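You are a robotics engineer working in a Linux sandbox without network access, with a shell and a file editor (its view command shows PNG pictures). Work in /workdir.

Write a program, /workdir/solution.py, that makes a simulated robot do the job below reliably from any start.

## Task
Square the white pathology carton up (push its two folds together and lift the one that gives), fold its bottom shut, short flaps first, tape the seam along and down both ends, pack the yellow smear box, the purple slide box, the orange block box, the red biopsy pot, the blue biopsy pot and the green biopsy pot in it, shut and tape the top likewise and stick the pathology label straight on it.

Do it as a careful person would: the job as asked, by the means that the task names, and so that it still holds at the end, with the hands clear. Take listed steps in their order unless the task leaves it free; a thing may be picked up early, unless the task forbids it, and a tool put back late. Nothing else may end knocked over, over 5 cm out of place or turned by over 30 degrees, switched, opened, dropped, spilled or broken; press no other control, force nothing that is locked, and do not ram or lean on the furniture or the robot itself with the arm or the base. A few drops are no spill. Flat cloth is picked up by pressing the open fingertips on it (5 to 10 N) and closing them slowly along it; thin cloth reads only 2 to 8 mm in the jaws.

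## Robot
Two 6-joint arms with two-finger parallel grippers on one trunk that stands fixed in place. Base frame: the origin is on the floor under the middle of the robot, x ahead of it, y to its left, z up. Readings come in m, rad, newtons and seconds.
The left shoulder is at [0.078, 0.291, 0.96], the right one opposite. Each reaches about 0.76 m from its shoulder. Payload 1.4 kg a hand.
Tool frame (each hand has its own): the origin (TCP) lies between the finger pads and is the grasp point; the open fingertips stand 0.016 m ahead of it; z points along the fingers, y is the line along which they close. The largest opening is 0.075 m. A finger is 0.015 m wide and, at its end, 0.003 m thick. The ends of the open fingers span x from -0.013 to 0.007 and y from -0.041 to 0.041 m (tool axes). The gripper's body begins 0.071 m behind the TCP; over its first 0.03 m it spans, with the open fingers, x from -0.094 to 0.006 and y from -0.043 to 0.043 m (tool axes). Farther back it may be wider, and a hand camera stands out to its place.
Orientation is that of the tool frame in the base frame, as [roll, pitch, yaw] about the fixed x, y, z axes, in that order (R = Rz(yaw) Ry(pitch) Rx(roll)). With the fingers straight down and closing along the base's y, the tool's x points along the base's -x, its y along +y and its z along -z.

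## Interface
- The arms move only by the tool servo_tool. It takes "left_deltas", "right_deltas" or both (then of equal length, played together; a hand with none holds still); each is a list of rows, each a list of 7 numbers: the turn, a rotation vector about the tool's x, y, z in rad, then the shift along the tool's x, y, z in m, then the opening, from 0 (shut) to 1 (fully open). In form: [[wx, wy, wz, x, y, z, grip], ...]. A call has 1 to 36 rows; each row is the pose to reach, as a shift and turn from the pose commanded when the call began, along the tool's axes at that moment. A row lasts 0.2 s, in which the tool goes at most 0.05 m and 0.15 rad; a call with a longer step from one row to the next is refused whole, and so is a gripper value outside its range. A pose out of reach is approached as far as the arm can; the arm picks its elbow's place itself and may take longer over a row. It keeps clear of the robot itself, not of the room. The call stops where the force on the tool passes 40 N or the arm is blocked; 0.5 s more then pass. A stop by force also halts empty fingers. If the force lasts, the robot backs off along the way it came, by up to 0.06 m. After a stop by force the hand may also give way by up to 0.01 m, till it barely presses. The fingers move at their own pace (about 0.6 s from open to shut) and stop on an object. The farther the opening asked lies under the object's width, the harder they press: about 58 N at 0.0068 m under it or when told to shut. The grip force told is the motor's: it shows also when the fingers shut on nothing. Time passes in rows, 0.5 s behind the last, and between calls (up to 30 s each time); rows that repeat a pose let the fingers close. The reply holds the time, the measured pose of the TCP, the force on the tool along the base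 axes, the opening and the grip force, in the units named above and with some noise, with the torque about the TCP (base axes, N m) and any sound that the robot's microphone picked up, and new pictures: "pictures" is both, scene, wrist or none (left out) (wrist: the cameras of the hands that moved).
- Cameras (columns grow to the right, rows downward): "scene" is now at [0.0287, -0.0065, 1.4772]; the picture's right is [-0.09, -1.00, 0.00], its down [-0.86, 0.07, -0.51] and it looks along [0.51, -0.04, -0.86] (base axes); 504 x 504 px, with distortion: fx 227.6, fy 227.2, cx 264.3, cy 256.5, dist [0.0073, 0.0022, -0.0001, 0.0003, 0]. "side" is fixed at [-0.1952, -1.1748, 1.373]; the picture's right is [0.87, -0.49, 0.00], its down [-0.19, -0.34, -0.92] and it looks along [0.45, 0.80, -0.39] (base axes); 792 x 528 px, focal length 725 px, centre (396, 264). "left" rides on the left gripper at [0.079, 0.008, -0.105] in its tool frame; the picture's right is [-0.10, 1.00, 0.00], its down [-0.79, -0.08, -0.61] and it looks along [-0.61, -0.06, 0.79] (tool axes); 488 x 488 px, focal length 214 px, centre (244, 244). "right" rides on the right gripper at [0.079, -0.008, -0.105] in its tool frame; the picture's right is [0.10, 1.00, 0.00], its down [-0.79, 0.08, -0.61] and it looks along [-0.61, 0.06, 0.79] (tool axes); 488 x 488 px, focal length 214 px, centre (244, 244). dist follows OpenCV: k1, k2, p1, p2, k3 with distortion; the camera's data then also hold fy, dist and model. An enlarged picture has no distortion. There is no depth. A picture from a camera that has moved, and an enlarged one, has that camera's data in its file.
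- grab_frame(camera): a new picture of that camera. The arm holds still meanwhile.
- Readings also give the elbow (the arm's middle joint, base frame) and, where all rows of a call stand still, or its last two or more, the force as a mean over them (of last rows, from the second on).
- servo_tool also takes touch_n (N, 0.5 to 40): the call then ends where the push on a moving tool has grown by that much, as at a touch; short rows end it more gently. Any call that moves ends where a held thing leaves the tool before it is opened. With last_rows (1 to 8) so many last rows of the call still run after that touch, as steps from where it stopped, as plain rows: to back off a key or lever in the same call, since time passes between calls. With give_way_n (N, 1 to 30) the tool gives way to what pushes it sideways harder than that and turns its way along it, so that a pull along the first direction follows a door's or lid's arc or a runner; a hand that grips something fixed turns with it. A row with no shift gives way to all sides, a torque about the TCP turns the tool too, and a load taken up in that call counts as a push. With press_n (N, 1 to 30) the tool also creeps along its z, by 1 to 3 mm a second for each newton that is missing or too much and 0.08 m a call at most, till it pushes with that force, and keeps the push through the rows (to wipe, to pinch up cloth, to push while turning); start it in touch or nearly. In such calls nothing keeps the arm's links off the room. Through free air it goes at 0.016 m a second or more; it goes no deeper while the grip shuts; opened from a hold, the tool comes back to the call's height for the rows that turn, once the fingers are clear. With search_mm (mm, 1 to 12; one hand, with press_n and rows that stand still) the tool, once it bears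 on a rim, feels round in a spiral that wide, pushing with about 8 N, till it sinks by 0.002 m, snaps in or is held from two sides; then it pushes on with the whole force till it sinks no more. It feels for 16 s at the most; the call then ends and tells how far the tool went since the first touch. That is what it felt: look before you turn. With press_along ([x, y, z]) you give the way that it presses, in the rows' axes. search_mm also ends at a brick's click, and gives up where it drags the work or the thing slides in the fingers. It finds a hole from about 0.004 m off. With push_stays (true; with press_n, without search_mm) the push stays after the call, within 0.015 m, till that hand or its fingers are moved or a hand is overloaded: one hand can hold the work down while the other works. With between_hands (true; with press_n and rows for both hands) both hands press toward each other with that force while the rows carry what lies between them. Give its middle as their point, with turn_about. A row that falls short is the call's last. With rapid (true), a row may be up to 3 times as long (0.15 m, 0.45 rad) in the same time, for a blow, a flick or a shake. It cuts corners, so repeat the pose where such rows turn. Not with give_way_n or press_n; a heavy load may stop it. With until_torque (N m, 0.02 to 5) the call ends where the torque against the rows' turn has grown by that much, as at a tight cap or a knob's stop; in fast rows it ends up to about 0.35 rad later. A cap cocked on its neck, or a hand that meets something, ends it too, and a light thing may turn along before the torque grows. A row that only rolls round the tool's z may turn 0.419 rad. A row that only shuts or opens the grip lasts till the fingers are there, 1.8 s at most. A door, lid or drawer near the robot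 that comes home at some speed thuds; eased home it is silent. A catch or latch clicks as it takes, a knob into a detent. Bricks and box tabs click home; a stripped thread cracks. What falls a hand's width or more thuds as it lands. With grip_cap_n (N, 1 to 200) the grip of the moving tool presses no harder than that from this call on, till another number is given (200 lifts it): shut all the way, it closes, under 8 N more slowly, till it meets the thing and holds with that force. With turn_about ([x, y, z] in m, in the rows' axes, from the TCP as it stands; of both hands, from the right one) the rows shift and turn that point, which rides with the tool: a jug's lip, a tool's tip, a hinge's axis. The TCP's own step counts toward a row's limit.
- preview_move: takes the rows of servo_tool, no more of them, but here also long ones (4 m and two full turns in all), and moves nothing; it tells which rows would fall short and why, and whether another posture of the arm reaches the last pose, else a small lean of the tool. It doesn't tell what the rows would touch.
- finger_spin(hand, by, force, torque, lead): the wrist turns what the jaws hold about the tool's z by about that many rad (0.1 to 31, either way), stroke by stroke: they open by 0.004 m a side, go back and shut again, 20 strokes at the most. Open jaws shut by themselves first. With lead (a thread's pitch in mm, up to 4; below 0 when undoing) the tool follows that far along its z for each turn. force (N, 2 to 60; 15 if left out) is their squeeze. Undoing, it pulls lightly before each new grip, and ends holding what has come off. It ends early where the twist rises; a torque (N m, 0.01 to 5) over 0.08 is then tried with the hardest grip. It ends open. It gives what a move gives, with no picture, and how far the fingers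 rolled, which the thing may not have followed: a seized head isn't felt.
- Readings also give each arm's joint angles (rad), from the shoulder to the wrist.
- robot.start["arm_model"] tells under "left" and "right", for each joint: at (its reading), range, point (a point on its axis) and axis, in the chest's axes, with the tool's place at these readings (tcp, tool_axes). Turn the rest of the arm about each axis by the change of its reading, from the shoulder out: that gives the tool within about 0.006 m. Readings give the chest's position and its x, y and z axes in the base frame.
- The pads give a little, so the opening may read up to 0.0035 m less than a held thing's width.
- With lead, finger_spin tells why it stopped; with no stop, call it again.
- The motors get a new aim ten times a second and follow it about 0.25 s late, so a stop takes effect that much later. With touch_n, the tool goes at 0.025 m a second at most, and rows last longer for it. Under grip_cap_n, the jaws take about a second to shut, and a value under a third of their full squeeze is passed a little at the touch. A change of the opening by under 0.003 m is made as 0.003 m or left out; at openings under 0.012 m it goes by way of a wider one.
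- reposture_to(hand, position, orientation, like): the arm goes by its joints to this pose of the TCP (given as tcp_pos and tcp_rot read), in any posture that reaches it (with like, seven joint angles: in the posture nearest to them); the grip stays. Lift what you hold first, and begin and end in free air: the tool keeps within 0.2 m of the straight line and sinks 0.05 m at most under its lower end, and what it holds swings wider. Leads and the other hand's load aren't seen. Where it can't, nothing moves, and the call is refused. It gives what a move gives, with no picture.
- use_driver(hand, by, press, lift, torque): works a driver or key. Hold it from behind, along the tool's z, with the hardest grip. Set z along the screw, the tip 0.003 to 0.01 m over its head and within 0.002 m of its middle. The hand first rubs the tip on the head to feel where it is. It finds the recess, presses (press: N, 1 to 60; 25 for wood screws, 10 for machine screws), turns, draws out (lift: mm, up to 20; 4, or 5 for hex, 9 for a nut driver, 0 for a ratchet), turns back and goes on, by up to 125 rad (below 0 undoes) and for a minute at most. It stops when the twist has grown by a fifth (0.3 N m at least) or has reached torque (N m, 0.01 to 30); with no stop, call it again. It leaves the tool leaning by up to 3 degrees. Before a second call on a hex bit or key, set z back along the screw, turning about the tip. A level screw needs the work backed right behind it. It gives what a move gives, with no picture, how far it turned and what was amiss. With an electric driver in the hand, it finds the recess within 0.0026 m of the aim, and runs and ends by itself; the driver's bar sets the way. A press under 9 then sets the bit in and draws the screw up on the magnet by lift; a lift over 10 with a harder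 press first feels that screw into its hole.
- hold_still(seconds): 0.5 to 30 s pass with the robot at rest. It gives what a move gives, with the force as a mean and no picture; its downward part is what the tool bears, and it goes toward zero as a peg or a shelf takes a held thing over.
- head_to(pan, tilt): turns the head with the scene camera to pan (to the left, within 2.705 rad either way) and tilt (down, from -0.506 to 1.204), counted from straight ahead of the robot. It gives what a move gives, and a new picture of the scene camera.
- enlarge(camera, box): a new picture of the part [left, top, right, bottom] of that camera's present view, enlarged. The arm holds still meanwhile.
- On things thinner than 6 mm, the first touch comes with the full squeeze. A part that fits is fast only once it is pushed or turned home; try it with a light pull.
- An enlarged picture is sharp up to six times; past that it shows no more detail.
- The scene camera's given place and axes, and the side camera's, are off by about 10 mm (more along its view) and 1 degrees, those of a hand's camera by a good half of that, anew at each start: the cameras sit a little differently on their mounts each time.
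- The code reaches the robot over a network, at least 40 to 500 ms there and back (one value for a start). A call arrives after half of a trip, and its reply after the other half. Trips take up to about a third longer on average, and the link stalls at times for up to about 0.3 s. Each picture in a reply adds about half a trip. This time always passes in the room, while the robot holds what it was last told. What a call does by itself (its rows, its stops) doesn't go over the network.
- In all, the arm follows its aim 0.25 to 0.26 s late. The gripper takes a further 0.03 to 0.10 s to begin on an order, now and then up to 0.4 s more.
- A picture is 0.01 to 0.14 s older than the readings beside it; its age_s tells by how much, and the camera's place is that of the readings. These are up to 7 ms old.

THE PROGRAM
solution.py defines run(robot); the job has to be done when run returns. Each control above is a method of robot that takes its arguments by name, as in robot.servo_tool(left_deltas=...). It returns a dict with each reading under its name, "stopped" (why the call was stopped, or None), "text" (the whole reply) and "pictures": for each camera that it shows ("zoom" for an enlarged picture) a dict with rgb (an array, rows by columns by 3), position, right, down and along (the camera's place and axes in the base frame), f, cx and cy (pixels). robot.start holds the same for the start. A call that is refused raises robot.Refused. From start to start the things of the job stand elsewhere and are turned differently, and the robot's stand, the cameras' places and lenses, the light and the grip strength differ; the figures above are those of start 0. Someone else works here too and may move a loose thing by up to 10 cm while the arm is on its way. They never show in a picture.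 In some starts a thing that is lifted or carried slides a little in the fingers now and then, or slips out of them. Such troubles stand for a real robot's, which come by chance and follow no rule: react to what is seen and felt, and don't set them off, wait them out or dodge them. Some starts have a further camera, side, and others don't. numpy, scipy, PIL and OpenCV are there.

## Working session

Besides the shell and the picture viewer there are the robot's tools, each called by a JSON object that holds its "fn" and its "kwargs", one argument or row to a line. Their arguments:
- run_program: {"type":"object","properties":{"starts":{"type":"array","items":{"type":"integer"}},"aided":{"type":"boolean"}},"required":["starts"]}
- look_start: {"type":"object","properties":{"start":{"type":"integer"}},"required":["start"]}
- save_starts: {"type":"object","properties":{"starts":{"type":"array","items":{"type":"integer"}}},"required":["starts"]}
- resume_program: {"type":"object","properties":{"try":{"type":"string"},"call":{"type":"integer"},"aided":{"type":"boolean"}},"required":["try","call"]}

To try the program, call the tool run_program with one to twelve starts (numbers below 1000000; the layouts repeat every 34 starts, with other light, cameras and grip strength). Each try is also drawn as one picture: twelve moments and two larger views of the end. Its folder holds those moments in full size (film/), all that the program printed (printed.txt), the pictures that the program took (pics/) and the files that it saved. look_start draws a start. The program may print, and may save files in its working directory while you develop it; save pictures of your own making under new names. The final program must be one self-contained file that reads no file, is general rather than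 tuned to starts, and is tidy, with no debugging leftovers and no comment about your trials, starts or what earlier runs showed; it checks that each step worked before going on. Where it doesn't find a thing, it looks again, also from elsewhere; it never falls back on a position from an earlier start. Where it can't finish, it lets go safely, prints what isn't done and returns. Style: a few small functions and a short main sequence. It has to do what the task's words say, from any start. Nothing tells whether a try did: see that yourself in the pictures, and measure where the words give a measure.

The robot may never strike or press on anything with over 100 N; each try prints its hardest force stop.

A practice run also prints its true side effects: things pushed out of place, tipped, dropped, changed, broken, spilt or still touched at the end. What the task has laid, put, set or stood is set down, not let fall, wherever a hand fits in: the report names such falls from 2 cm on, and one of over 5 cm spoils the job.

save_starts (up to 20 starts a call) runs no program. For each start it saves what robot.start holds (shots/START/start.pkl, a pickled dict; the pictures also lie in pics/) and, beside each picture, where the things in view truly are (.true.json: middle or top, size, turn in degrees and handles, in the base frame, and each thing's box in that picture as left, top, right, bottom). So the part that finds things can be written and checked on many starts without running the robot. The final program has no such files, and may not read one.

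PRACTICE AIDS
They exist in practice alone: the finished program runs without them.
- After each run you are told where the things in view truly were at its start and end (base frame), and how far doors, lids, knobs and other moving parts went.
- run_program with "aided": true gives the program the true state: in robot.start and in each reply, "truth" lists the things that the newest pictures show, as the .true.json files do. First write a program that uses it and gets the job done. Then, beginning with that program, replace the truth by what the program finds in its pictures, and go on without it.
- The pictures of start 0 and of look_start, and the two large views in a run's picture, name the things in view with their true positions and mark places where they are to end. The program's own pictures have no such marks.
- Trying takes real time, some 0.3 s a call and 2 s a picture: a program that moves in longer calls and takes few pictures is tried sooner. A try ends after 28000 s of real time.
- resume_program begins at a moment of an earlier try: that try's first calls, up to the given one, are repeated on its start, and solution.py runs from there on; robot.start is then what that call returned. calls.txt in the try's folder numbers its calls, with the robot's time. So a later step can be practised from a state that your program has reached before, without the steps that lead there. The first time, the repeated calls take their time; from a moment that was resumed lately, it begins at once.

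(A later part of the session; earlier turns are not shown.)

```bash
cd /workdir && cat src/a_motion.py
```

```text
"""Squares a flat carton up, shuts and tapes its bottom, packs it, shuts and tapes its top and labels it."""
import contextlib
import copy
import itertools

import cv2
import numpy as np
from scipy.optimize import least_squares
from scipy.spatial.transform import Rotation

HANDS = ('left', 'right')
ENDS = (('left', 1), ('right', -1))
TABLE = 0.74
Z = np.array([0., 0., 1.])
NO_PUSH = np.zeros(3)


class Trouble(Exception):
    """A step did not work."""


class Unseen(Trouble):
    """A thing is not seen, or not as it should be."""


class NoWay(Trouble):
    """A hand cannot get to a pose."""


class Stopped(Trouble):
    """The robot has cut a move short."""


# ---------------------------------------------------------------- geometry

def sind(a):
    return np.sin(np.radians(a))


def cosd(a):
    return np.cos(np.radians(a))


def unit(v):
    return np.asarray(v, float) / np.linalg.norm(v)


def bearing(v):
    return np.degrees(np.arctan2(v[1], v[0]))


def wrap(a, period=360):
    return (a + period / 2) % period - period / 2


def turn(v):
    return Rotation.from_rotvec(v).as_matrix()


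def turn_of(R):
    return Rotation.from_matrix(R).as_rotvec()


def yawed(a):
    return turn(np.radians(a) * Z)


def frame(z, x):
    z = unit(z)
    x = unit(x - z * (x @ z))
    return np.column_stack([x, np.cross(z, x), z])


def lean(ahead, side, pitch, tilt=0):
    """Tool frame that points down, pitched toward ahead and tilted toward side, with its camera behind."""
    return frame(sind(pitch) * ahead + cosd(pitch) * (sind(tilt) * side - cosd(tilt) * Z), -ahead)


def beads(*segments):
    """Spheres (x, y, z, radius) along segments (start, end, radius)."""
    rows = [np.r_[p, r] for a, b, r in segments
            for p in np.linspace(a, b, 2 + int(np.linalg.norm(np.subtract(b, a)) / max(r, 0.012)))]
    return np.array(rows).reshape(-1, 4)


def distance(points, block):
    """Signed distance of points from a block (centre, axes, half sizes)."""
    centre, axes, half = block
    d = np.abs((points - centre) @ axes) - half
    return np.linalg.norm(np.maximum(d, 0), axis=-1) + np.minimum(d.max(-1), 0)


# ---------------------------------------------------------------- arms

class Chain:
    """Kinematics of one arm."""
    USED = [0, 1, 3, 4, 5, 6]
    SHY = np.array([1, 1, 14, 1, 1, 1])  # A straight elbow does not bend again.

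    def __init__(self, start, name):
        model, chest = start['arm_model'][name], np.array(start['chest position'])
        self.zero = np.array(model['at'])[self.USED]
        self.low, self.high = np.array(model['range'])[self.USED].T
        self.points = np.array(model['point'])[self.USED] + chest
        self.axes = np.array([unit(a) for a in np.array(model['axis'])[self.USED]])
        self.cross = np.array([np.cross(np.eye(3), a) for a in self.axes])
        self.tcp = np.array(model['tcp']) + chest
        self.tool = Rotation.from_matrix(np.array(model['tool_axes']).T).as_matrix()

    def links(self, q):
        """Tool place and frame, joint places and joint axes, for one posture or many."""
        d = (np.asarray(q) - self.zero)[..., None, None]
        turns = np.eye(3) + np.sin(d) * self.cross + (1 - np.cos(d)) * (self.cross @ self.cross)
        R, t = np.broadcast_to(np.eye(3), d.shape[:-3] + (3, 3)), 0
        points, axes = [], []
        for k, (p, a) in enumerate(zip(self.points, self.axes)):
            points.append(R @ p + t)
            axes.append(R @ a)
            R = R @ turns[..., k, :, :]
            t = points[-1] - R @ p
        return R @ self.tcp + t, R @ self.tool, np.stack(points, -2), np.stack(axes, -2)

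    def pose(self, q):
        return self.links(q)[:2]

    def jacobian(self, q):
        p, _, points, axes = self.links(q)
        return np.vstack([np.cross(axes, p - points).T, axes.T])

    def near(self, p, R, q, rounds=40, tip=NO_PUSH, margin=0):
        """The posture next to q that comes nearest to a pose of the tip, and by how much it misses; the turn gives way first."""
        low, high = self.low + margin * self.SHY, self.high - margin
        for _ in range(rounds):
            p0, R0, points, axes = self.links(q)
            p0 = p0 + R0 @ tip
            miss = np.r_[p - p0, 0.03 * turn_of(R @ R0.T)]
            J = np.vstack([np.cross(axes, p0 - points).T, 0.03 * axes.T])
            for _ in range(3):
                step = J.T @ np.linalg.solve(J @ J.T + 2e-5 * np.eye(6), miss)
                free = np.where(step > 0, q < high, q > low) | (step == 0)
                if free.all():
                    break
                J *= free
            q = np.clip(q + step * 0.4 / max(0.4, np.abs(step).max()), low, high)
            if np.abs(step).max() < 1e-4:
                break
        return q, np.linalg.norm(miss)

    def solve(self, p, R, tip=NO_PUSH, most=1e-4):
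        """A posture for a pose of the tip, or None."""
        facing = np.radians(bearing(p - R @ (tip + [0.044, 0, 0.15]) - self.points[0])) * self.axes[0][2]
        found = []
        for roll in (0, -1.6, 1.6):
            found.append(self.near(p, R, np.array([facing, 0.4, 1.4, 0.6, 1.57, roll]), 25, tip, 0.04))
            if found[-1][1] < 1e-4:
                break
        q, miss = min(found, key=lambda result: result[1])
        return q if miss < most else None

    def slack(self, q):
        return np.minimum(q - self.low, self.high - q).min()


class Arm:
    """One arm: where its tip is wanted, how hard it is to push, and the command that makes the soft joints do so.
    told is the arm as its readings and commands have it; chain is the arm with the offsets of its joints and its base."""
    MISS = 0.008
    STIFFNESS = np.array([80., 80., 80., 10., 10., 10.])
    FRICTION, DRAG = np.array([[0.0045, 0.0078, 0.006, 0.0195, 0.0195, 0.016], [0.001, 0.002, 0.0023, 0.0057, 0.004, 0.004]])
    SAG = np.array([0, -0.0038, -0.0036, 0, 0, 0])
    PALM = beads(*[((x, -0.028, -0.086), (x, 0.028, -0.086), 0.017) for x in (-0.079, -0.044, -0.009)],
                 ((-0.044, 0, -0.125), (-0.044, 0, -0.17), 0.036),
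                 ((0.085, 0, -0.108), (0.085, 0, -0.108), 0.022), ((0.085, 0, -0.108), (-0.01, 0, -0.14), 0.008))
    FINGER = beads(((0.004, 0.001, 0.014), (0.002, 0.007, -0.015), 0.003), ((0.002, 0.007, -0.015), (-0.004, 0.015, -0.06), 0.009),
                   ((-0.011, 0.001, 0.014), (-0.036, 0.005, -0.017), 0.003), ((-0.036, 0.005, -0.017), (-0.083, 0.008, -0.056), 0.006),
                   ((-0.02, 0.015, -0.035), (-0.055, 0.015, -0.058), 0.01))

    def __init__(self, name, start):
        self.name = name
        self.told, self.chain = Chain(start, name), Chain(start, name)
        self.grip = 1.0
        self.tip = np.zeros(3)
        self.read(start)
        self.sent = self.reading
        self.restart()
        self.drop()

    def read(self, reply):
        self.reading = np.array(reply[self.name + '_tcp_pos']), Rotation.from_euler('xyz', reply[self.name + '_tcp_rot']).as_matrix()
        self.q = self.told.near(*self.reading, np.array(reply[self.name + '_joint angles'])[Chain.USED], 5)[0]
        self.pos, self.rot = self.chain.pose(self.q)
        self.width = reply[self.name + '_gripper_width']

    def restart(self):
        self.p, self.R = self.pos, self.rot
        self.wanted = self.turned = self.q
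        self.push = NO_PUSH
        self.way, self.bend, self.trim, self.friction = np.zeros((4, 6))

    def correct(self, offsets, shift):
        self.chain.zero, self.chain.points, self.chain.tcp = self.told.zero - offsets, self.told.points + shift, self.told.tcp + shift
        (self.pos, self.rot), (self.p, self.R) = self.chain.pose(self.q), self.chain.pose(self.wanted)

    def take(self, weight, centre, shape):
        self.weight, self.centre, self.cargo = weight, np.asarray(centre, float), shape
        self.source, self.span = (self.p, self.R), self.width

    def drop(self):
        self.take(0.0, NO_PUSH, beads())

    @contextlib.contextmanager
    def bare(self):
        """Leave what the hand holds out of its body for a while."""
        cargo, self.cargo = self.cargo, beads()
        try:
            yield
        finally:
            self.cargo = cargo

    @property
    def at(self):
        return self.pos + self.rot @ self.tip

    @property
    def goal(self):
        return self.p + self.R @ self.tip

    def holds(self, width):
        return abs(self.width - width) < 0.006

    def error(self):
        return np.linalg.norm(self.at - self.goal) + 0.1 * np.linalg.norm(turn_of(self.rot @ self.R.T))

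    def posture(self, p, R, most=1e-4):
        return self.chain.solve(p, R, self.tip, most)

    def reaches(self, *poses):
        return all(self.posture(*pose[:2]) is not None for pose in poses)

    def softness(self, way):
        """How far the tool's command has to lead for each newton that the tip pushes this way."""
        J = self.chain.jacobian(self.wanted)
        return np.linalg.norm(J[:3] @ (J.T @ np.r_[way, np.cross(self.R @ self.tip, way)] / self.STIFFNESS))

    def lead(self):
        return self.way * self.friction + self.bend

    def command(self):
        asked = np.clip(self.wanted + self.lead() + self.trim, self.chain.low + 0.028 * Chain.SHY, self.chain.high - 0.01)
        return (*self.told.pose(asked), self.grip)

    def aim(self, q, grip, push):
        """The joints give under the push and the load, and their friction grows with all that they bear."""
        self.p, self.R, points, axes = self.chain.links(q)
        self.wanted, self.grip, self.push = q, grip, push

        def torque(place, force, joints=6):
            return (np.cross(place - points, force) * axes).sum(1) * (np.arange(6) < joints)

        pushing, lifting = torque(self.goal, push), torque(self.p + self.R @ self.centre, self.weight * Z)
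        own = (torque(points[1:3].mean(0), 15 * Z, 2) + torque(points[2:4].mean(0), 12 * Z, 3) + torque(points[4], 6 * Z, 4)
               + torque(self.p - self.R @ [0.03, 0, 0.1], 8 * Z))
        self.bend = (pushing + lifting) / self.STIFFNESS + self.SAG
        self.friction = self.FRICTION + self.DRAG * np.abs(pushing + lifting + own)
        urge = q + 0.15 * pushing / self.STIFFNESS
        turns = np.abs(urge - self.turned) > 0.0015
        self.way = np.where(turns, np.sign(urge - self.turned), self.way)
        self.turned = np.where(turns | ((urge - self.turned) * self.way > 0), urge, self.turned)
        return self.command()

    def reach(self, p, R, grip, push):
        q, miss = self.chain.near(p, R, self.wanted, tip=self.tip, margin=0.04)
        dev('miss', self.name, miss)
        if miss > self.MISS:
            raise NoWay(f'the {self.name} hand cannot reach {np.round(p, 3)}')
        return self.aim(q, grip, push)

    def learn(self, normal=None):
        """Trim the command by what is left of the error; in touch with a face, take the face's place as felt."""
        if normal is not None:
            self.p = self.p + normal * ((self.at - self.goal) @ normal)
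            before, self.wanted = self.wanted, self.chain.near(self.p, self.R, self.wanted)[0]
            self.turned = self.turned + self.wanted - before
        error = self.wanted - self.q
        self.trim = self.trim + error * np.where(error * self.way > 0, 0.9, 0.4)
        self.way = np.where(np.abs(error) > 0.003, np.sign(error), self.way)
        return self.command()

    def body(self, q, grip=None):
        """Centres and radii of spheres that cover the hand, its load and the arm; the upper arm's come last."""
        p, R, points, _ = self.chain.links(q)
        finger = self.FINGER + [0, 0.0375 * (self.grip if grip is None else grip), 0, 0]
        hand = np.vstack([finger, finger * [1, -1, 1, 1], self.PALM, self.cargo])
        centres, radii = [p[..., None, :] + hand[:, :3] @ np.swapaxes(R, -1, -2)], [hand[:, 3]]
        for k, count, radius in ((3, 3, 0.046), (2, 7, 0.042), (1, 6, 0.04)):
            t = np.linspace(0, 1, count)[:, None]
            centres.append(points[..., k + 1, None, :] * (1 - t) + points[..., k, None, :] * t)
            radii.append(np.full(count, radius))
        return np.concatenate(centres, -2), np.concatenate(radii)


class Bot:
    """Both arms, and the things that their free moves go round."""

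    def __init__(self, robot):
        self.robot, self.last, self.tries = robot, robot.start, 0
        self.arm = {h: Arm(h, robot.start) for h in HANDS}
        level = np.eye(3)
        self.things = {'table': ([0.7, 0, TABLE - 0.1], level, [0.53, 1.2, 0.1]),
                       'platform': ([0.0426, 0, 0.819], level, [0.1216, 0.4354, 0.035]),
                       'mast': ([-0.02, 0, 1.2], level, [0.07, 0.07, 0.4]), 'head': ([0, 0, 1.5], level, [0.13, 0.13, 0.13])}

    def call(self, name, **arguments):
        try:
            reply = getattr(self.robot, name)(**arguments)
        except self.robot.Refused as refusal:
            raise Trouble(str(refusal)) from refusal
        if 'left_tcp_pos' in reply:
            self.last = reply
            for arm in self.arm.values():
                arm.read(reply)
        return reply

    def heard(self, sound):
        return any(line.startswith('heard') and sound in line for line in self.last['text'].split('\n'))

    def play(self, rows, **options):
        """Send rows of commanded poses (p, R, grip), in as many calls as they need."""
        done, total = 0, max(map(len, rows.values()))
        while done < total:
            deltas = {}
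            for h, poses in rows.items():
                p0, R0 = self.arm[h].sent
                deltas[h] = np.array([[*turn_of(R0.T @ R), *(R0.T @ (p - p0)), g] for p, R, g in poses[done:done + 36]])
            n = min(1 + np.argmax(np.r_[np.linalg.norm(d[:-1, :3], axis=1) > 1.8, True]) for d in deltas.values())
            reply = self.call('servo_tool', rapid=True, **{h + '_deltas': d[:n].tolist() for h, d in deltas.items()}, **options)
            done += n
            for h in rows:
                arm = self.arm[h]
                arm.sent = arm.told.pose(arm.q + arm.lead()) if f'{h} hand out of reach' in reply['text'] else rows[h][done - 1][:2]
            if reply['stopped']:
                self.after_stop(rows)
                raise Stopped(reply['stopped'])

    def after_stop(self, moved):
        """A stop makes both hands' commands their measured poses; a hand that was only holding takes up its push again."""
        for h, arm in self.arm.items():
            arm.sent = arm.reading
            if h in moved or not arm.push.any():
                arm.restart()
        for h, arm in self.arm.items():
            if arm.push.any():
                push, arm.push = arm.push, NO_PUSH
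                self.go(h, push=push)

    def move(self, paths, speed=0.15, spin=0.6, rest=1, **options):
        """paths: hand -> waypoints (p, R, grip, push), None or left out for unchanged, passed in step by the hands."""
        rows, arms = {h: [] for h in paths}, {h: copy.copy(self.arm[h]) for h in paths}
        for k in range(max(map(len, paths.values()))):
            legs, n = {}, 1
            for h, way in paths.items():
                arm = arms[h]
                now = (arm.goal, arm.R, arm.grip, arm.push)
                p, R, grip, push = [a if b is None else b for a, b in zip(now, (*way[min(k, len(way) - 1)], None, None, None))]
                legs[h] = now, p - now[0], turn_of(arm.R.T @ R), grip, push - arm.push
                n = max(n, *(np.linalg.norm(legs[h][i]) / most for i, most in ((1, 0.2 * speed), (2, 0.2 * spin), (4, 2))))
            n = int(np.ceil(n - 1e-6))
            for h, (now, shift, twist, grip, more) in legs.items():
                rows[h] += [arms[h].reach(now[0] + shift * t, now[1] @ turn(twist * t), grip, now[3] + more * t)
                            for t in np.arange(1, n + 1) / n]
        for h in paths:
            vars(self.arm[h]).update(vars(arms[h]))
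        self.play({h: r + r[-1:] * rest for h, r in rows.items()}, **options)

    def go(self, h, p=None, R=None, grip=None, push=None, **options):
        self.move({h: [(p, R, grip, push)]}, **options)

    def both(self, steps, **options):
        self.move({h: [step[h] for step in steps] for h in steps[0]}, **options)

    def use(self, tip):
        for arm in self.arm.values():
            arm.tip = tip

    def settle(self, *hands, within=0.002, tries=2):
        for _ in range(tries):
            off = [h for h in hands or HANDS if self.arm[h].error() > within]
            if any(self.arm[h].error() > 0.07 for h in off):
                raise Trouble('a hand is held up')
            if off:
                self.play({h: [self.arm[h].learn()] * 2 for h in off})

    def track(self, steps, speed=0.05, within=0.004, most=8):
        """Pass the steps one by one; what a tip falls short by is added to its push, up to most newtons."""
        extra = {h: NO_PUSH for h in steps[0]}
        for step in steps:
            for _ in range(3):
                self.move({h: [(p, R, g, push + extra[h])] for h, (p, R, g, push) in step.items()}, speed=speed, rest=0)
                short = {h: self.arm[h].goal - self.arm[h].at for h in step}
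                for h in step:
                    more = extra[h] + 180 * short[h]
                    extra[h] = more * most / max(np.linalg.norm(more), most)
                if max(map(np.linalg.norm, short.values())) < within:
                    break

    def clearance(self, h, q, grip=None, but=()):
        """The least gap between an arm in these postures and the things, the other arm and its own shoulder."""
        arm, other = self.arm[h], self.arm[HANDS[h == 'left']]
        centres, radii = arm.body(q, grip)
        gaps = [(distance(centres, block) - radii)[..., :-6].min(-1) for name, block in self.things.items() if name not in but]
        for mine, places, sizes in ((slice(None), *other.body(other.wanted)),
                                    (slice(-16), arm.chain.points[1] - np.outer([0, 0.05, 0.1], Z), 0.035)):
            squares = (centres[..., mine, :] ** 2).sum(-1)[..., None] + (places ** 2).sum(-1) - 2 * centres[..., mine, :] @ places.T
            gaps.append((np.sqrt(np.abs(squares)) - radii[mine, None] - sizes).min((-1, -2)) - 0.015)
        return np.min(gaps, axis=0)

    def leeway(self, h, poses, grip=None, but=()):
        """The least gap round a hand at these poses, less a little where it can hardly reach them; -1 where it cannot."""
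        arm = self.arm[h]
        postures = [arm.posture(*pose[:2]) for pose in poses]
        if any(q is None for q in postures):
            return -1
        return min(0.015, self.clearance(h, np.array(postures), grip, ('table', *but)).min()) - 0.05 * max(0, 0.3 - min(map(arm.chain.slack, postures)))

    def route(self, h, goal, grip, but):
        """Postures from the present one to the goal, by way of two others where the straight way is not clear."""
        arm, chance = self.arm[h], np.random.default_rng(0)
        ends = np.array([arm.wanted, goal])
        room = self.clearance(h, ends, grip, but)

        def judged(middle):
            corners = np.vstack([ends[0], middle, ends[1]])
            way = np.vstack([np.linspace(a, b, 2 + int(np.abs(b - a).max() / 0.04))[1:] for a, b in zip(corners, corners[1:])])
            wanted = np.min([np.abs(way - q).max(1) * 0.06 + r - 0.004 for q, r in zip(ends, room)], axis=0).clip(None, 0.03)
            lack = (wanted - self.clearance(h, way, grip, but)).clip(0)
            cost = 80 * np.linalg.norm(lack) + np.linalg.norm(np.diff(corners, axis=0), axis=1).sum()
            return cost, (lack / np.maximum(wanted, 0.006)).max(), middle, way

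        def raised(up, back):
            return np.array([arm.chain.near(p + up * Z - back * R[:, 2], R, q, 8)[0] for q, p, R in zip(ends, *arm.chain.pose(ends))])

        best = judged(np.linspace(*ends, 4)[1:3])
        if best[1] > 0.1:
            best = min([best] + [judged(raised(up, back)) for up in (0, 0.04, 0.08, 0.14) for back in (0, 0.05)], key=lambda way: way[0])
        for k in range(500):
            if best[1] < 0.1 + k / 1000:
                return best[3]
            trial = best[2] + chance.normal(0, chance.choice([0.04, 0.1, 0.25]), 6) * chance.choice([[1, 0], [0, 1], [1, 1]])[:, None]
            best = min(best, judged(np.clip(trial, arm.chain.low + 0.05 * Chain.SHY, arm.chain.high - 0.08)), key=lambda way: way[0])
        raise NoWay(f'the {h} hand finds no free way')

    def travel(self, h, p, R, grip=None, speed=0.35, but=()):
        """Move a hand's tip through free air to a pose."""
        arm = self.arm[h]
        grip = arm.grip if grip is None else grip
        goal = arm.posture(p, R, arm.MISS)
        if goal is None:
            raise NoWay(f'the {h} hand cannot reach {np.round(p, 3)}')
        dev('miss', h, 0.03 * np.linalg.norm(turn_of(R.T @ arm.chain.pose(goal)[1])))
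        self.settle(h, within=0.014)
        arm.trim = np.zeros(6)
        way = np.vstack([arm.wanted, self.route(h, goal, max(grip, arm.grip), but)])
        places, frames = arm.chain.pose(way)
        twists = Rotation.from_matrix(frames[1:] @ frames[:-1].transpose(0, 2, 1)).magnitude()
        lengths = np.max([np.linalg.norm(np.diff(places, axis=0), axis=1), 0.28 * twists, 0.28 * np.abs(np.diff(way, axis=0)).max(1)], axis=0)
        along = np.r_[0, np.cumsum(lengths + 1e-6)]
        n = 2 + int(1.3 * along[-1] / (0.2 * speed))
        t = np.arange(1, n + 1) / n
        marks = along[-1] * (0.5 * t + 0.25 * (1 - np.cos(np.pi * t)))
        rows = [arm.aim(q, grip, NO_PUSH) for q in np.column_stack([np.interp(marks, along, joint) for joint in way.T])]
        self.play({h: rows + rows[-1:]})

    def park(self, *hands):
        """Put hands aside, out of the head camera's view of the table; if none are named, those that are free."""
        for h, side in ENDS:
            arm, out = self.arm[h], yawed(55 * side)
            place = np.array([0.25, 0.57 * side, 1.0])
            if (h in hands or not (hands or arm.weight or arm.push.any())) and np.linalg.norm(arm.p - place) > 0.01:
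                R = lean(out[:, 0], out[:, 1], 15)
                self.travel(h, place + R @ arm.tip, R)
```

```bash
cd /workdir && cat src/c_job.py
```

```text
# ---------------------------------------------------------------- the carton

TIP = np.array([-0.0035, 0, 0.016])
FOLDING, TAPING, LABELLING = Pose((0.425, 0), 20, 0), Pose((0.508, -0.025), 58, 0), Pose((0.49, 0), 10, 0)


def approach(bot, find, poses, close_up=lambda: None, known=None):
    """Bring hands to the poses (p, R, grip) that belong to a thing, and look again from there until it stays where it is."""
    thing, before = known or find(), None
    for _ in range(5):
        for h, pose in poses(thing).items():
            bot.travel(h, *pose[:3])
        if before is not None and thing.off(before) < 0.025:
            bot.settle(*poses(thing), tries=3)
            return thing
        before, thing = thing, close_up() or find()
    raise Trouble('a thing does not stay in its place')


def put_down(bot, h, p, R, grip):
    """Set what a hand holds down, with the tool at this pose, and let go of it."""
    arm = bot.arm[h]
    arm.tip = np.zeros(3)
    bot.travel(h, p + 0.035 * Z, R, speed=0.15)
    bot.settle(h)
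    bot.go(h, p + 0.003 * Z, speed=0.05)
    arm.drop()
    bot.move({h: [(p,), (p,), (p, R, grip), (p,), (p,), (p + 0.06 * Z,)]}, grip_cap_n=200)


def withdraw(bot):
    """Lift what is held, stop pressing, let go, put the held things back (but for the label) and bring the hands aside."""
    for h, arm in sorted(bot.arm.items(), key=lambda item: -item[1].weight):
        arm.restart()
        if not arm.holds(arm.span):
            arm.drop()
        if not len(arm.cargo):
            bot.go(h, grip=max(arm.grip, 0.3), rest=3, grip_cap_n=200)
        for step in [0.035 * Z] * 4 if arm.weight else [0.004 * Z - 0.02 * arm.R[:, 2]] * 3:
            with contextlib.suppress(NoWay):
                bot.go(h, arm.goal + step, speed=0.08, rest=0)
    bot.park()
    for h, arm in bot.arm.items():
        if arm.weight:
            put_down(bot, h, *arm.source, min(1, (arm.span + 0.025) / 0.075))
    bot.park()


def slide_flat(bot, scene):
    """Press on the flat carton with both hands and slide it to where they can get at its folds."""
    needs = np.vstack([patch(0.1, 0.16), grid([-0.03, 0.015], [0.198, -0.208], [0])])
    goal = scene.spot(Pose((0.42, 0), 5, TABLE), needs, 30, 16)

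    def pressing(flat, share=0, z=None, force=0):
        swing, z = np.clip(goal.angle - flat.angle, -45, 45), z or 0.05 + 0.15 * sind(scene.gape)
        start, line = (Pose(flat.top + t * (goal.top - flat.top), swing * (t - 0.5), TABLE) for t in (0, share))
        pitches = {s: np.interp(start.at(0, 0.1 * s, 0)[0], [0.3, 0.38, 0.52, 0.62], [3, 25, 25, 40]) for _, s in ENDS}
        return {h: (line.at(0, 0.1 * s, z), lean(line.U, -s * line.V, pitches[s], 20), 0, -force * Z) for h, s in ENDS}

    for _ in range(5):
        flat = scene.find_flat()
        if scene.gape > 20 or flat.off(goal) < 0.035 and np.diff(scene.lack(np.array([goal.values, flat.values]), needs)) < 0.006:
            return
        bot.use(TIP)
        flat = approach(bot, scene.find_flat, pressing, known=flat)
        beyond = 1 + 0.005 / flat.off(goal)
        bot.both([pressing(flat, 0, 0.009), pressing(flat, 0, 0.009, 6)], speed=0.04)
        bot.both([pressing(flat, share, 0.009, 6) for share in (0.3, 0.7, beyond)], speed=0.05)
        bot.both([pressing(flat, beyond, 0.009), pressing(flat, beyond)], speed=0.08)
        scene.expect_box(Pose(goal.top, flat.angle + np.clip(goal.angle - flat.angle, -45, 45), TABLE))


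def swung(flat, a):
    """How far the right fold has moved when the carton is a degrees open."""
    return 0.15 * ((1 - cosd(a)) * flat.V + sind(a) * Z)


def diagonal(a):
    return np.hypot(0.22 + 0.15 * cosd(a), 0.15 * sind(a))


def touch_folds(bot, scene, height):
    """Set the left fingertips on the table against one fold, and a right fingertip against the other, so high over the table."""
    left, right = bot.arm['left'], bot.arm['right']

    def at_folds(flat, z=0.05):
        frames = {tilt: turn(np.radians(tilt) * flat.U) @ lean(flat.U, flat.V, 20) for tilt in (-38, -32, -26, 16)}
        tilt = max((-38, -32, -26), key=lambda tilt: bot.leeway('left', [(flat.at(0, 0.197, 0.003), frames[tilt])], 0, ['carton']) - tilt / 2500)
        return {'left': (flat.at(0, 0.197, z + 0.003), frames[tilt], 0), 'right': (flat.at(0, -0.198, z) + swung(flat, scene.gape), frames[16], 1)}

    left.tip, right.tip = np.array([0.002, -0.003, 0.016]), np.array([0.002, -0.0375, 0.016])
    flat = approach(bot, scene.find_flat, at_folds)
    bot.both([at_folds(flat, 0.02)])
    bot.settle()
    bot.move({h: [pose, (None, None, None, -3 * Z)] for h, pose in at_folds(flat, 0).items()}, speed=0.03)
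    pl, pr = np.r_[left.goal[:2], left.at[2]], np.r_[right.goal[:2], right.at[2] + height]
    for inward in (0.001, 0.005, 0.01, 0.016):
        bot.go('right', pr + inward * flat.V, push=NO_PUSH, speed=0.02)
        for _ in range(2):
            if abs(right.at[2] - pr[2]) > 0.001:
                bot.settle('right', within=0, tries=1)
    bot.go('left', pl - 0.012 * flat.V, speed=0.015)
    bot.move({'left': [(None, None, None, -4 * flat.V - 2 * Z)], 'right': [(None, None, None, 4 * flat.V)]}, speed=0.03)
    dev('say', 'touch', np.linalg.norm(right.at - left.at), right.at[2] - pr[2], left.at[2], pr[2], np.degrees(np.arcsin(left.R[:, 2] @ flat.V)), flat.values, scene.gape)
    return flat


def lift_fold(bot, flat, gape, most):
    """Push the two folds together and lift the right one, with less force as the carton gives. Tells where that fold lay."""
    left, right = bot.arm['left'], bot.arm['right']
    start, excess = right.at - swung(flat, gape), np.linalg.norm(right.at - left.at) - diagonal(gape)
    most = min(most, 0.15 / right.softness(flat.V))
    steps = [(gape + min(0.7 * force, 11), force) for force in np.linspace(8, most, 6)] + [(a, most) for a in (16, 22, 29, 37, 46, 55) if a > gape + 12]

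    def gives(a, force):
        p = start + swung(flat, a) - 0.012 * Z * np.clip(a / 45 - 0.2, 0, 1)
        push = force * unit(np.r_[right.at[:2], p[2]] - left.at)
        bot.move({'left': [(None, None, None, push * [1, 1, 0] - 3 * Z)], 'right': [(p, None, None, -push)]}, speed=0.04)
        slip = diagonal(a) + excess - np.linalg.norm(right.at - left.at) - 0.0007 * (force - 4)
        dev('gape', a, force, slip, right.at - start)
        return -0.02 < slip < 0.018

    if abs(excess) < 0.016 and all(gives(a, min(force, 5.6 / sind(a))) for a, force in steps):
        return start
    bot.move({'left': [(None, None, None, -2 * flat.V - 2 * Z)], 'right': [(None, None, None, 2 * flat.V)]})
    bot.move({'left': [(left.at, None, None, NO_PUSH)], 'right': [(start + swung(flat, gape + 4), None, None, flat.V)]}, speed=0.06)
    bot.move({'left': [(left.goal + 0.01 * flat.V,)], 'right': [(right.goal - 0.02 * flat.V, None, None, NO_PUSH)]}, speed=0.06)
    raise Trouble('the carton does not open')


def square_up(bot, scene):
    """Open the carton and fold it past square, as it springs back."""
    def fold(a, along, down):
        return start + swung(flat, a) - 0.012 * Z, None, None, along * flat.V - down * Z

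    slide_flat(bot, scene)
    height, force = ((0.0075, 22), (0.006, 26), (0.009, 26))[bot.tries % 3]
    flat = touch_folds(bot, scene, height)
    scene.pried = True
    start = lift_fold(bot, flat, scene.gape, force)
    angles = [a for a in range(60, 96, 5) if a > scene.gape + 10]
    bot.move({'left': [(None, None, None, -2 * flat.V - 3 * Z)], 'right': [fold(a, max(2, 10 - a / 10), (a - 47) / 6) for a in angles]}, speed=0.06)
    bot.go('right', *fold(98, 0.5, 10))
    dev('square')
    bot.move({'left': [(None, None, None, NO_PUSH), (bot.arm['left'].goal + 0.03 * flat.V + 0.04 * Z,)]})
    scene.expect_box(flat.moved(0, 0.075).raised(LYING))
    try:
        bot.park('left')
        bot.move({'right': [fold(a, 0, 10) for a in range(100, 121, 5)]}, speed=0.06)
        bot.move({'right': [fold(a, 0, 8) for a in range(125, 141, 5)]}, speed=0.06, rest=30)
        dev('overfolded')
        bot.move({'right': [fold(a, 0, 2) for a in range(140, 84, -5)]}, speed=0.08)
        bot.move({'right': [(fold(a, 0, 0)[0] + way, None, None, NO_PUSH) for a, way in ((85, 0.005 * Z), (75, 0.012 * Z), (85, 0.05 * (Z - flat.V)))]}, speed=0.05)
        bot.park()
        dev('left')
        scene.find_box()
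        if abs(scene.skew) > 12:
            raise Trouble('the carton springs back')
    except Trouble:
        scene.gape = 70
        scene.expect_box(flat)
        raise


def overturn(bot, scene, move, goal):
    """Make a move that is to leave the carton at the goal with its open end showing, and see which way up it is then."""
    before = scene.box, scene.flaps
    try:
        move()
    except Trouble as trouble:
        dev('retry', trouble)
        withdraw(bot)
    scene.expect_box(goal)
    bot.park()
    if not scene.shows_box(goal, np.zeros(4)):
        scene.shows_box(*before)
        raise Trouble('the carton has not turned over')


def stand_up(bot, scene, rim):
    """Pinch the upper flap at the lying carton's near end, and stand the carton with that end up."""
    box = scene.spot(FOLDING.raised(rim), swing=15)

    def way(tube, side, pitch, skew, steep):
        def across(U, pitch):
            return frame(sind(pitch) * U - cosd(pitch) * Z, side * np.cross(Z, U))

        def tilted(a, up):
            tall = rim - TABLE + 0.068
            p = box.at(0.153 * cosd(a) - tall * sind(a) - 0.0765, 0, TABLE - rim + tall * cosd(a) + 0.153 * sind(a) + up)
            return p, across(box.U, np.interp(a, [0, 20], [40, 38] if steep else [25, 30]))

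        R = across(tube.U, pitch)
        p = tube.at(-0.0505, 0, 0) - 0.056 * R[:, 2]
        low, inward = p - 0.044 * cosd(pitch) * Z, 0.4 * side * max(-side * p[1], 0) * np.array([0, 1, 0])
        poses = [(low - 0.04 * tube.U, R), (low, R), (p, R), (p + 0.11 * Z + inward, R), tilted(20, 0.03), tilted(20, -0.002)]
        return [(p, R @ turn([0, np.radians(skew), 0])) for p, R in poses + [tilted(a, -0.005) for a in (15, 8, 0)]]

    def carry():
        holds = [(h, side, pitch, skew, steep) for pitch in (55, 62, 68, 50) for steep in (0, 1) for skew in (0, 20, -20) for h, side in ENDS[::-1]]
        merits = [min(0.008, bot.leeway(h, way(scene.box, *hold), 1, ['carton'])) - k / 5000 for k, (h, *hold) in enumerate(holds)]
        h, *hold = holds[np.argmax(merits)]
        dev('stand', h, hold, max(merits))
        if max(merits) < -0.5:
            raise NoWay('the carton is out of reach')
        arm = bot.arm[h]
        poses = way(approach(bot, scene.find_box, lambda tube: {h: (*way(tube, *hold)[0], 1)}, known=scene.box), *hold)
        bot.move({h: poses[1:3]}, speed=0.06)
        bot.go(h, grip=0, rest=7, grip_cap_n=20)
        bot.move({h: poses[3:5]}, speed=0.12)
        dev('carried')
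        bot.move({h: poses[5:6]}, speed=0.04)
        bot.go(h, grip=0.4, rest=2, grip_cap_n=200)
        bot.move({h: poses[6:]}, speed=0.06)
        bot.go(h, arm.goal - 0.06 * arm.R[:, 2], grip=0.6)

    bot.use(np.zeros(3))
    scene.find_box()
    overturn(bot, scene, carry, box)


def on_flap(hinge, inward, R, a, force, grip=0, radius=0.057):
    """The fingertip's waypoint for pressing a flap to a degrees from upright."""
    along, out = sind(a) * inward + cosd(a) * Z, sind(a) * Z - cosd(a) * inward
    gap = 0.002 + 0.0095 * abs(R[:, 0] @ out) + 0.003 * abs(R[:, 1] @ out)
    return hinge + radius * along + gap * out, R, grip, -force * out


def plough(bot, scene, h, side):
    """Push a short flap in, with the other hand behind the carton."""
    other = HANDS[h == 'left']

    def ready(box):
        n = -side * box.V
        R = lean(-n, box.U, 53, 15) if other == 'left' else lean(-n, box.U, np.interp(box.top[2], [UPRIGHT, UPTURNED], [22, 35]), 20) @ yawed(180)
        return {other: (box.at(0, -0.149 * side, -0.04), R, 1),
                h: (box.at(0.012, 0.1865 * side, 0.035), lean(n, box.U, 2.5 * side - 7.5, 25), 0)}

    bot.use(TIP)
    box = approach(bot, scene.find_box, ready)
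    U, n, R = box.U, -side * box.V, bot.arm[h].R
    hinge, stop = box.at(0.012, 0.1115 * side, 0), box.at(0, -0.119 * side, -0.04)
    bot.go(other, stop, speed=0.1)
    bot.settle()
    way = [(hinge - 0.045 * n + 0.033 * Z,), (hinge - 0.015 * n + 0.033 * Z, R, 0, 2.5 * n - 3 * Z), (hinge + 0.02 * n + 0.033 * Z,)]
    way += [on_flap(hinge, n, R, 60, 4.5)] + [on_flap(hinge, n, lean(n, U, 0, 20), a, 4.5) for a in (75, 90)]
    bot.move({h: way, other: [(stop, None, 1, -f * n) for f in (0, 2, 2, 1.5, 0.5, 0)]}, speed=0.04)
    dev('ploughed')
    bot.move({h: [on_flap(hinge, n, lean(n, U, 0, 20), a, 0) for a in (70, 50)] + [(hinge + 0.11 * Z - 0.03 * n, lean(n, U, 20, 30))],
              other: [(stop,), (stop,), (stop + 0.04 * n + 0.03 * Z,)]}, speed=0.1)
    scene.expect_flap(LEFT if side > 0 else RIGHT, 45)


def fold_short_flaps(bot, scene):
    """Plough each short flap in, then fold both far past square, as they spring back."""
    def pressed(box, a, force, up=0):
        pitch = np.interp(a, [110, 135, 160], [38, 32, 19])
        return {h: on_flap(box.at(0.012, 0.1115 * s, up), -s * box.V, lean(-s * box.V, box.U, pitch, 17), a, force, radius=0.06) for h, s in ENDS}

    shift_box(bot, scene, FOLDING, 0.05, 15)
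    for (h, side), flap in zip(ENDS[::-1], (RIGHT, LEFT)):
        if scene.flaps[flap] < 25:
            plough(bot, scene, h, side)
    bot.use(TIP)
    box = approach(bot, scene.find_box, lambda box: pressed(box, 30, 0, 0.03))
    bot.both([pressed(box, 45, 0), pressed(box, 70, 4)] + [pressed(box, a, a / 24) for a in (90, 105, 120, 135)], speed=0.05, rest=2)
    dev('overfolded')
    bot.both([pressed(box, a, 0) for a in (110, 90, 75)] + [pressed(box, 75, 0, 0.085)], speed=0.1)
    for flap in (LEFT, RIGHT):
        scene.expect_flap(flap, 85)
    bot.park()
    scene.find_box(LEFT, RIGHT)
    if min(scene.flaps[[LEFT, RIGHT]]) < 65:
        raise Trouble('the short flaps do not stay down')


def pinched(box, side, a, back=0, down=0):
    """The left hand's waypoint for holding a long flap by its left end, folded to a degrees."""
    along = cosd(a) * Z - side * sind(a) * box.U
    R = turn(np.radians(10) * (a / 84) ** 3 * box.U) @ frame(-cosd(20) * box.V - sind(20) * along, -along)
    return box.at(0.0765 * side, 0.086, 0) + 0.045 * along - back * R[:, 2], R, None, -down * Z


def pinch(bot, scene, h, pose):
    """Close a hand's fingertips on a flap; pose gives the waypoint for a carton and a distance back along the fingers."""
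    bot.arm[h].tip = TIP
    box = approach(bot, scene.find_box, lambda box: {h: (*pose(box, 0.06)[:2], 0.5)})
    bot.move({h: [pose(box, 0)]}, speed=0.08)
    bot.go(h, grip=0, rest=6, grip_cap_n=30)
    return box


def let_go(bot, h):
    arm = bot.arm[h]
    bot.go(h, grip=0.4, rest=3, grip_cap_n=200)
    bot.go(h, arm.goal - 0.06 * arm.R[:, 2])


def shift_box(bot, scene, place, within=0.025, swing=0, avoid=()):
    """Slide the carton to a place: by a long flap, in as many pinches as the hands need, or between the hands once it is taped."""
    def held(box, end, side, pitch, back=0):
        a = max(scene.flaps[FAR if side > 0 else NEAR], 0)
        along, out = cosd(a) * Z - side * sind(a) * box.U, end * box.V
        R = frame(-cosd(pitch) * out - sind(pitch) * along, sind(pitch) * out - cosd(pitch) * along)
        return box.at(0.0765 * side, 0.045 * end, 0) + 0.048 * along - back * R[:, 2], R

    def path(box):
        return [Pose(values, values[2], box.top[2]) for values in np.linspace(box.values, goal.values, 7)]

    def merit(h, *hold):
        poses = [held(scene.box, *hold, 0.06)] + [held(box, *hold) for box in path(scene.box)]
        count = next((k for k, pose in enumerate(poses) if bot.leeway(h, [pose], 0.5, ['carton']) < 0.002), len(poses))
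        return count - 1 if count < len(poses) or bot.arm[h].reaches(held(goal, *hold, 0.06)) else count - 1.5

    goal = scene.spot(place.raised(scene.box.top[2]), swing=swing, avoid=avoid)
    for _ in range(5):
        if scene.find_box(FAR, NEAR).off(goal) < within:
            return
        if scene.taped:
            slide_clasped(bot, scene, goal)
            continue
        bot.park()
        bot.use(TIP)
        ways = [(h, end, side * end, pitch) for pitch in (48, 33, 65, 85) for side in (1, -1) for h, end in ENDS]
        count, _, (h, *hold) = max((merit(*way), -k, way) for k, way in enumerate(ways))
        dev('way', count, h, hold)
        if count < 2:
            break
        stops = path(pinch(bot, scene, h, lambda box, back: held(box, *hold, back)))[1:int(count)]
        bot.move({h: [held(box, *hold) for box in stops]}, speed=0.06, spin=0.35)
        scene.expect_box(stops[-1], 0, scene.flaps)
        let_go(bot, h)
    raise Trouble('the carton cannot be slid to its place')


def press_short_flaps(bot, box):
    """Press both short flaps down with the open right fingers, which go in beyond the middle to miss the near flap's edge."""
    arm = bot.arm['right']
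    arm.tip = TIP
    bot.travel('right', box.at(-0.012, 0, 0.1), lean(box.U, box.V, 36), 1)
    bot.go('right', box.at(0.02, 0, 0.035))
    bot.settle('right')
    bot.move({'right': [(box.at(0.02, 0, -0.018),), (box.at(-0.012, 0, -0.018),)]}, speed=0.05)
    dev('peek', 'pressed', box.top, 0.4)
    if arm.at[2] > box.top[2] + 0.004:
        raise Trouble('the short flaps do not go down')


def fold_long_flap(bot, scene, side):
    """Fold a long flap with a pinch; for the first, the right fingers keep the short flaps out of its way."""
    flap = FAR if side > 0 else NEAR
    start, first = max(scene.flaps[flap], 0), max(scene.flaps[[FAR, NEAR]]) < 20
    bot.park('right')
    box = pinch(bot, scene, 'left', lambda box, back: pinched(box, side, start, back))
    if first:
        press_short_flaps(bot, box)
    with contextlib.suppress(Stopped):
        bot.move({'left': [pinched(box, side, a, 0, 4) for a in np.linspace(start, 45, 4)[1:]]}, speed=0.05, spin=0.4)
    if first:
        bot.move({'right': [(box.at(-0.015, 0, 0.1),), (box.at(-0.06, -0.06, 0.13),)]})
    with contextlib.suppress(Stopped):
        bot.move({'left': [pinched(box, side, a, 0, 6) for a in (60, 72, 84)]}, spin=0.4, rest=40)
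    dev('84')
    bot.move({'left': [pinched(box, side, a) for a in (65, 45)]}, spin=0.4)
    let_go(bot, 'left')
    scene.expect_flap(flap, 43)


def fold_long_flaps(bot, scene):
    shift_box(bot, scene, TAPING)
    for side, flap in ((1, FAR), (-1, NEAR)):
        if scene.flaps[flap] < 35:
            fold_long_flap(bot, scene, side)
    bot.park()
    scene.find_box(FAR, NEAR)
    if min(scene.flaps[[FAR, NEAR]]) < 35:
        raise Trouble('the long flaps do not stay down')


def hold_shut(bot, scene):
    """Press both long flaps shut with the open left fingers, one on each."""
    arm = bot.arm['left']

    def over(box, z, grip=1, force=0, share=1):
        middle = 0.038 * (sind(scene.flaps[NEAR]) - sind(scene.flaps[FAR]))
        return box.at(share * middle, 0.06, z), lean(-box.V, box.U, 38), grip, -force * Z

    arm.tip = TIP
    for _ in range(3):
        box = approach(bot, lambda: scene.find_box(FAR, NEAR), lambda box: {'left': over(box, 0.08)})
        bot.move({'left': [over(box, 0.066)]}, speed=0.04)
        bot.settle('left', within=0.001)
        bot.move({'left': [over(box, 0.04), over(box, 0.025, 0.9, 6, 0.5), over(box, 0.01, 0.7, 18, 0)]}, speed=0.04, rest=3)
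        scene.expect_box(box, 0, SHUT)
        dev('held')
        box = scene.find_box(FAR, NEAR)
        if min(scene.flaps[[FAR, NEAR]]) > 75:
            return box
        bot.move({'left': [(None, None, None, NO_PUSH), (arm.goal + 0.1 * Z,)]}, speed=0.06)
        scene.expect_box(box, 0, [43, 88] * 2)
    raise Trouble('the long flaps do not shut')


def clasped(p, angle, share=0, gap=0, force=5):
    """Waypoints for a finger pad of each hand on the carton's two ends; share is how far the hands have turned for carrying it."""
    U, V, _ = yawed(angle).T
    pitches, tilt = 15 + (1 - share) * np.array([25, 42]), 25 + 7 * share
    return {h: (p + s * (0.113 + gap) * V, frame(cosd(tilt) * (sind(a) * U - cosd(a) * Z) - s * sind(tilt) * V, -cosd(a) * U - sind(a) * Z),
                1, -s * force * V) for (h, s), a in zip(ENDS, pitches)}


def clasp(bot, scene):
    """Take the shut carton between the hands by the near top corners of its ends. Gives the middle between them."""
    bot.park()
    for h, s in ENDS:
        bot.arm[h].tip = np.array([-0.003, s * 0.0375, 0.016])
    box = approach(bot, scene.find_box, lambda box: clasped(box.at(-0.075, 0, -0.002), box.angle, 0, 0.018))
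    grip = box.moved(-0.061, 0, -0.015)
    bot.both([clasped(grip.top, box.angle, 0, 0.012, 0)], speed=0.06)
    bot.settle()
    carry_clasped(bot, [clasped(grip.top, box.angle, 0, -0.003, 0), clasped(grip.top, box.angle)], 0.03)
    dev('squeezed')
    return grip


def carry_clasped(bot, steps, speed=0.05):
    bot.both(steps, speed=speed)
    dev('say', 'clasp', np.linalg.norm(bot.arm['left'].at - bot.arm['right'].at))
    if np.linalg.norm(bot.arm['left'].at - bot.arm['right'].at) < 0.2:
        raise Trouble('the carton is not between the hands')


def unclasp(bot, p, angle, share):
    bot.both([clasped(p + up * Z, angle, share * part, gap, 0) for up, part, gap in ((0, 1, 0), (0, 1, 0.02), (0.05, 0.5, 0.03))], speed=0.08)


def tip_over(bot, scene):
    """Lift the carton by its near side, and let it down on its far side."""
    tube = scene.spot(Pose((0.4865, 0), 8, LYING), patch(0.15, 0.113))
    edge = tube.moved(-0.1265, 0).raised(TABLE)

    def corner(a):
        return edge.at(0.213 * sind(a - 40), 0, 0.213 * cosd(a - 40))

    def carry():
        grip = clasp(bot, scene)
        lift = [clasped(np.r_[(grip.top + (corner(54) - grip.top) * t)[:2], corner(min(54 * t, 40))[2] + 0.012],
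                        grip.angle + (edge.angle - grip.angle) * t, t) for t in np.linspace(0, 1, 7)[1:]]
        carry_clasped(bot, lift[:2])
        carry_clasped(bot, lift[2:])
        dev('hanging')
        bot.both([clasped(corner(a), edge.angle, 1) for a in range(54, 91, 9)], speed=0.05)
        dev('tipped')
        unclasp(bot, corner(90), edge.angle, 1)

    overturn(bot, scene, carry, tube)
    scene.taped = False


def slide_clasped(bot, scene, box):
    grip, goal = clasp(bot, scene), box.moved(-0.061, 0, -0.015)
    carry_clasped(bot, [clasped(np.r_[values[:2], goal.top[2]], values[2]) for values in np.linspace(grip.values, goal.values, 6)[1:]])
    dev('turned')
    scene.expect_box(box, 0, SHUT)
    unclasp(bot, goal.top, goal.angle, 0)
    bot.park()


def turn_box(bot, scene):
    """Slide the shut carton round to where the right hand can lay the label along it, clear of the tape gun's own place."""
    shift_box(bot, scene, LABELLING, 0.035, avoid=gun_blocks(scene.home).values())
```

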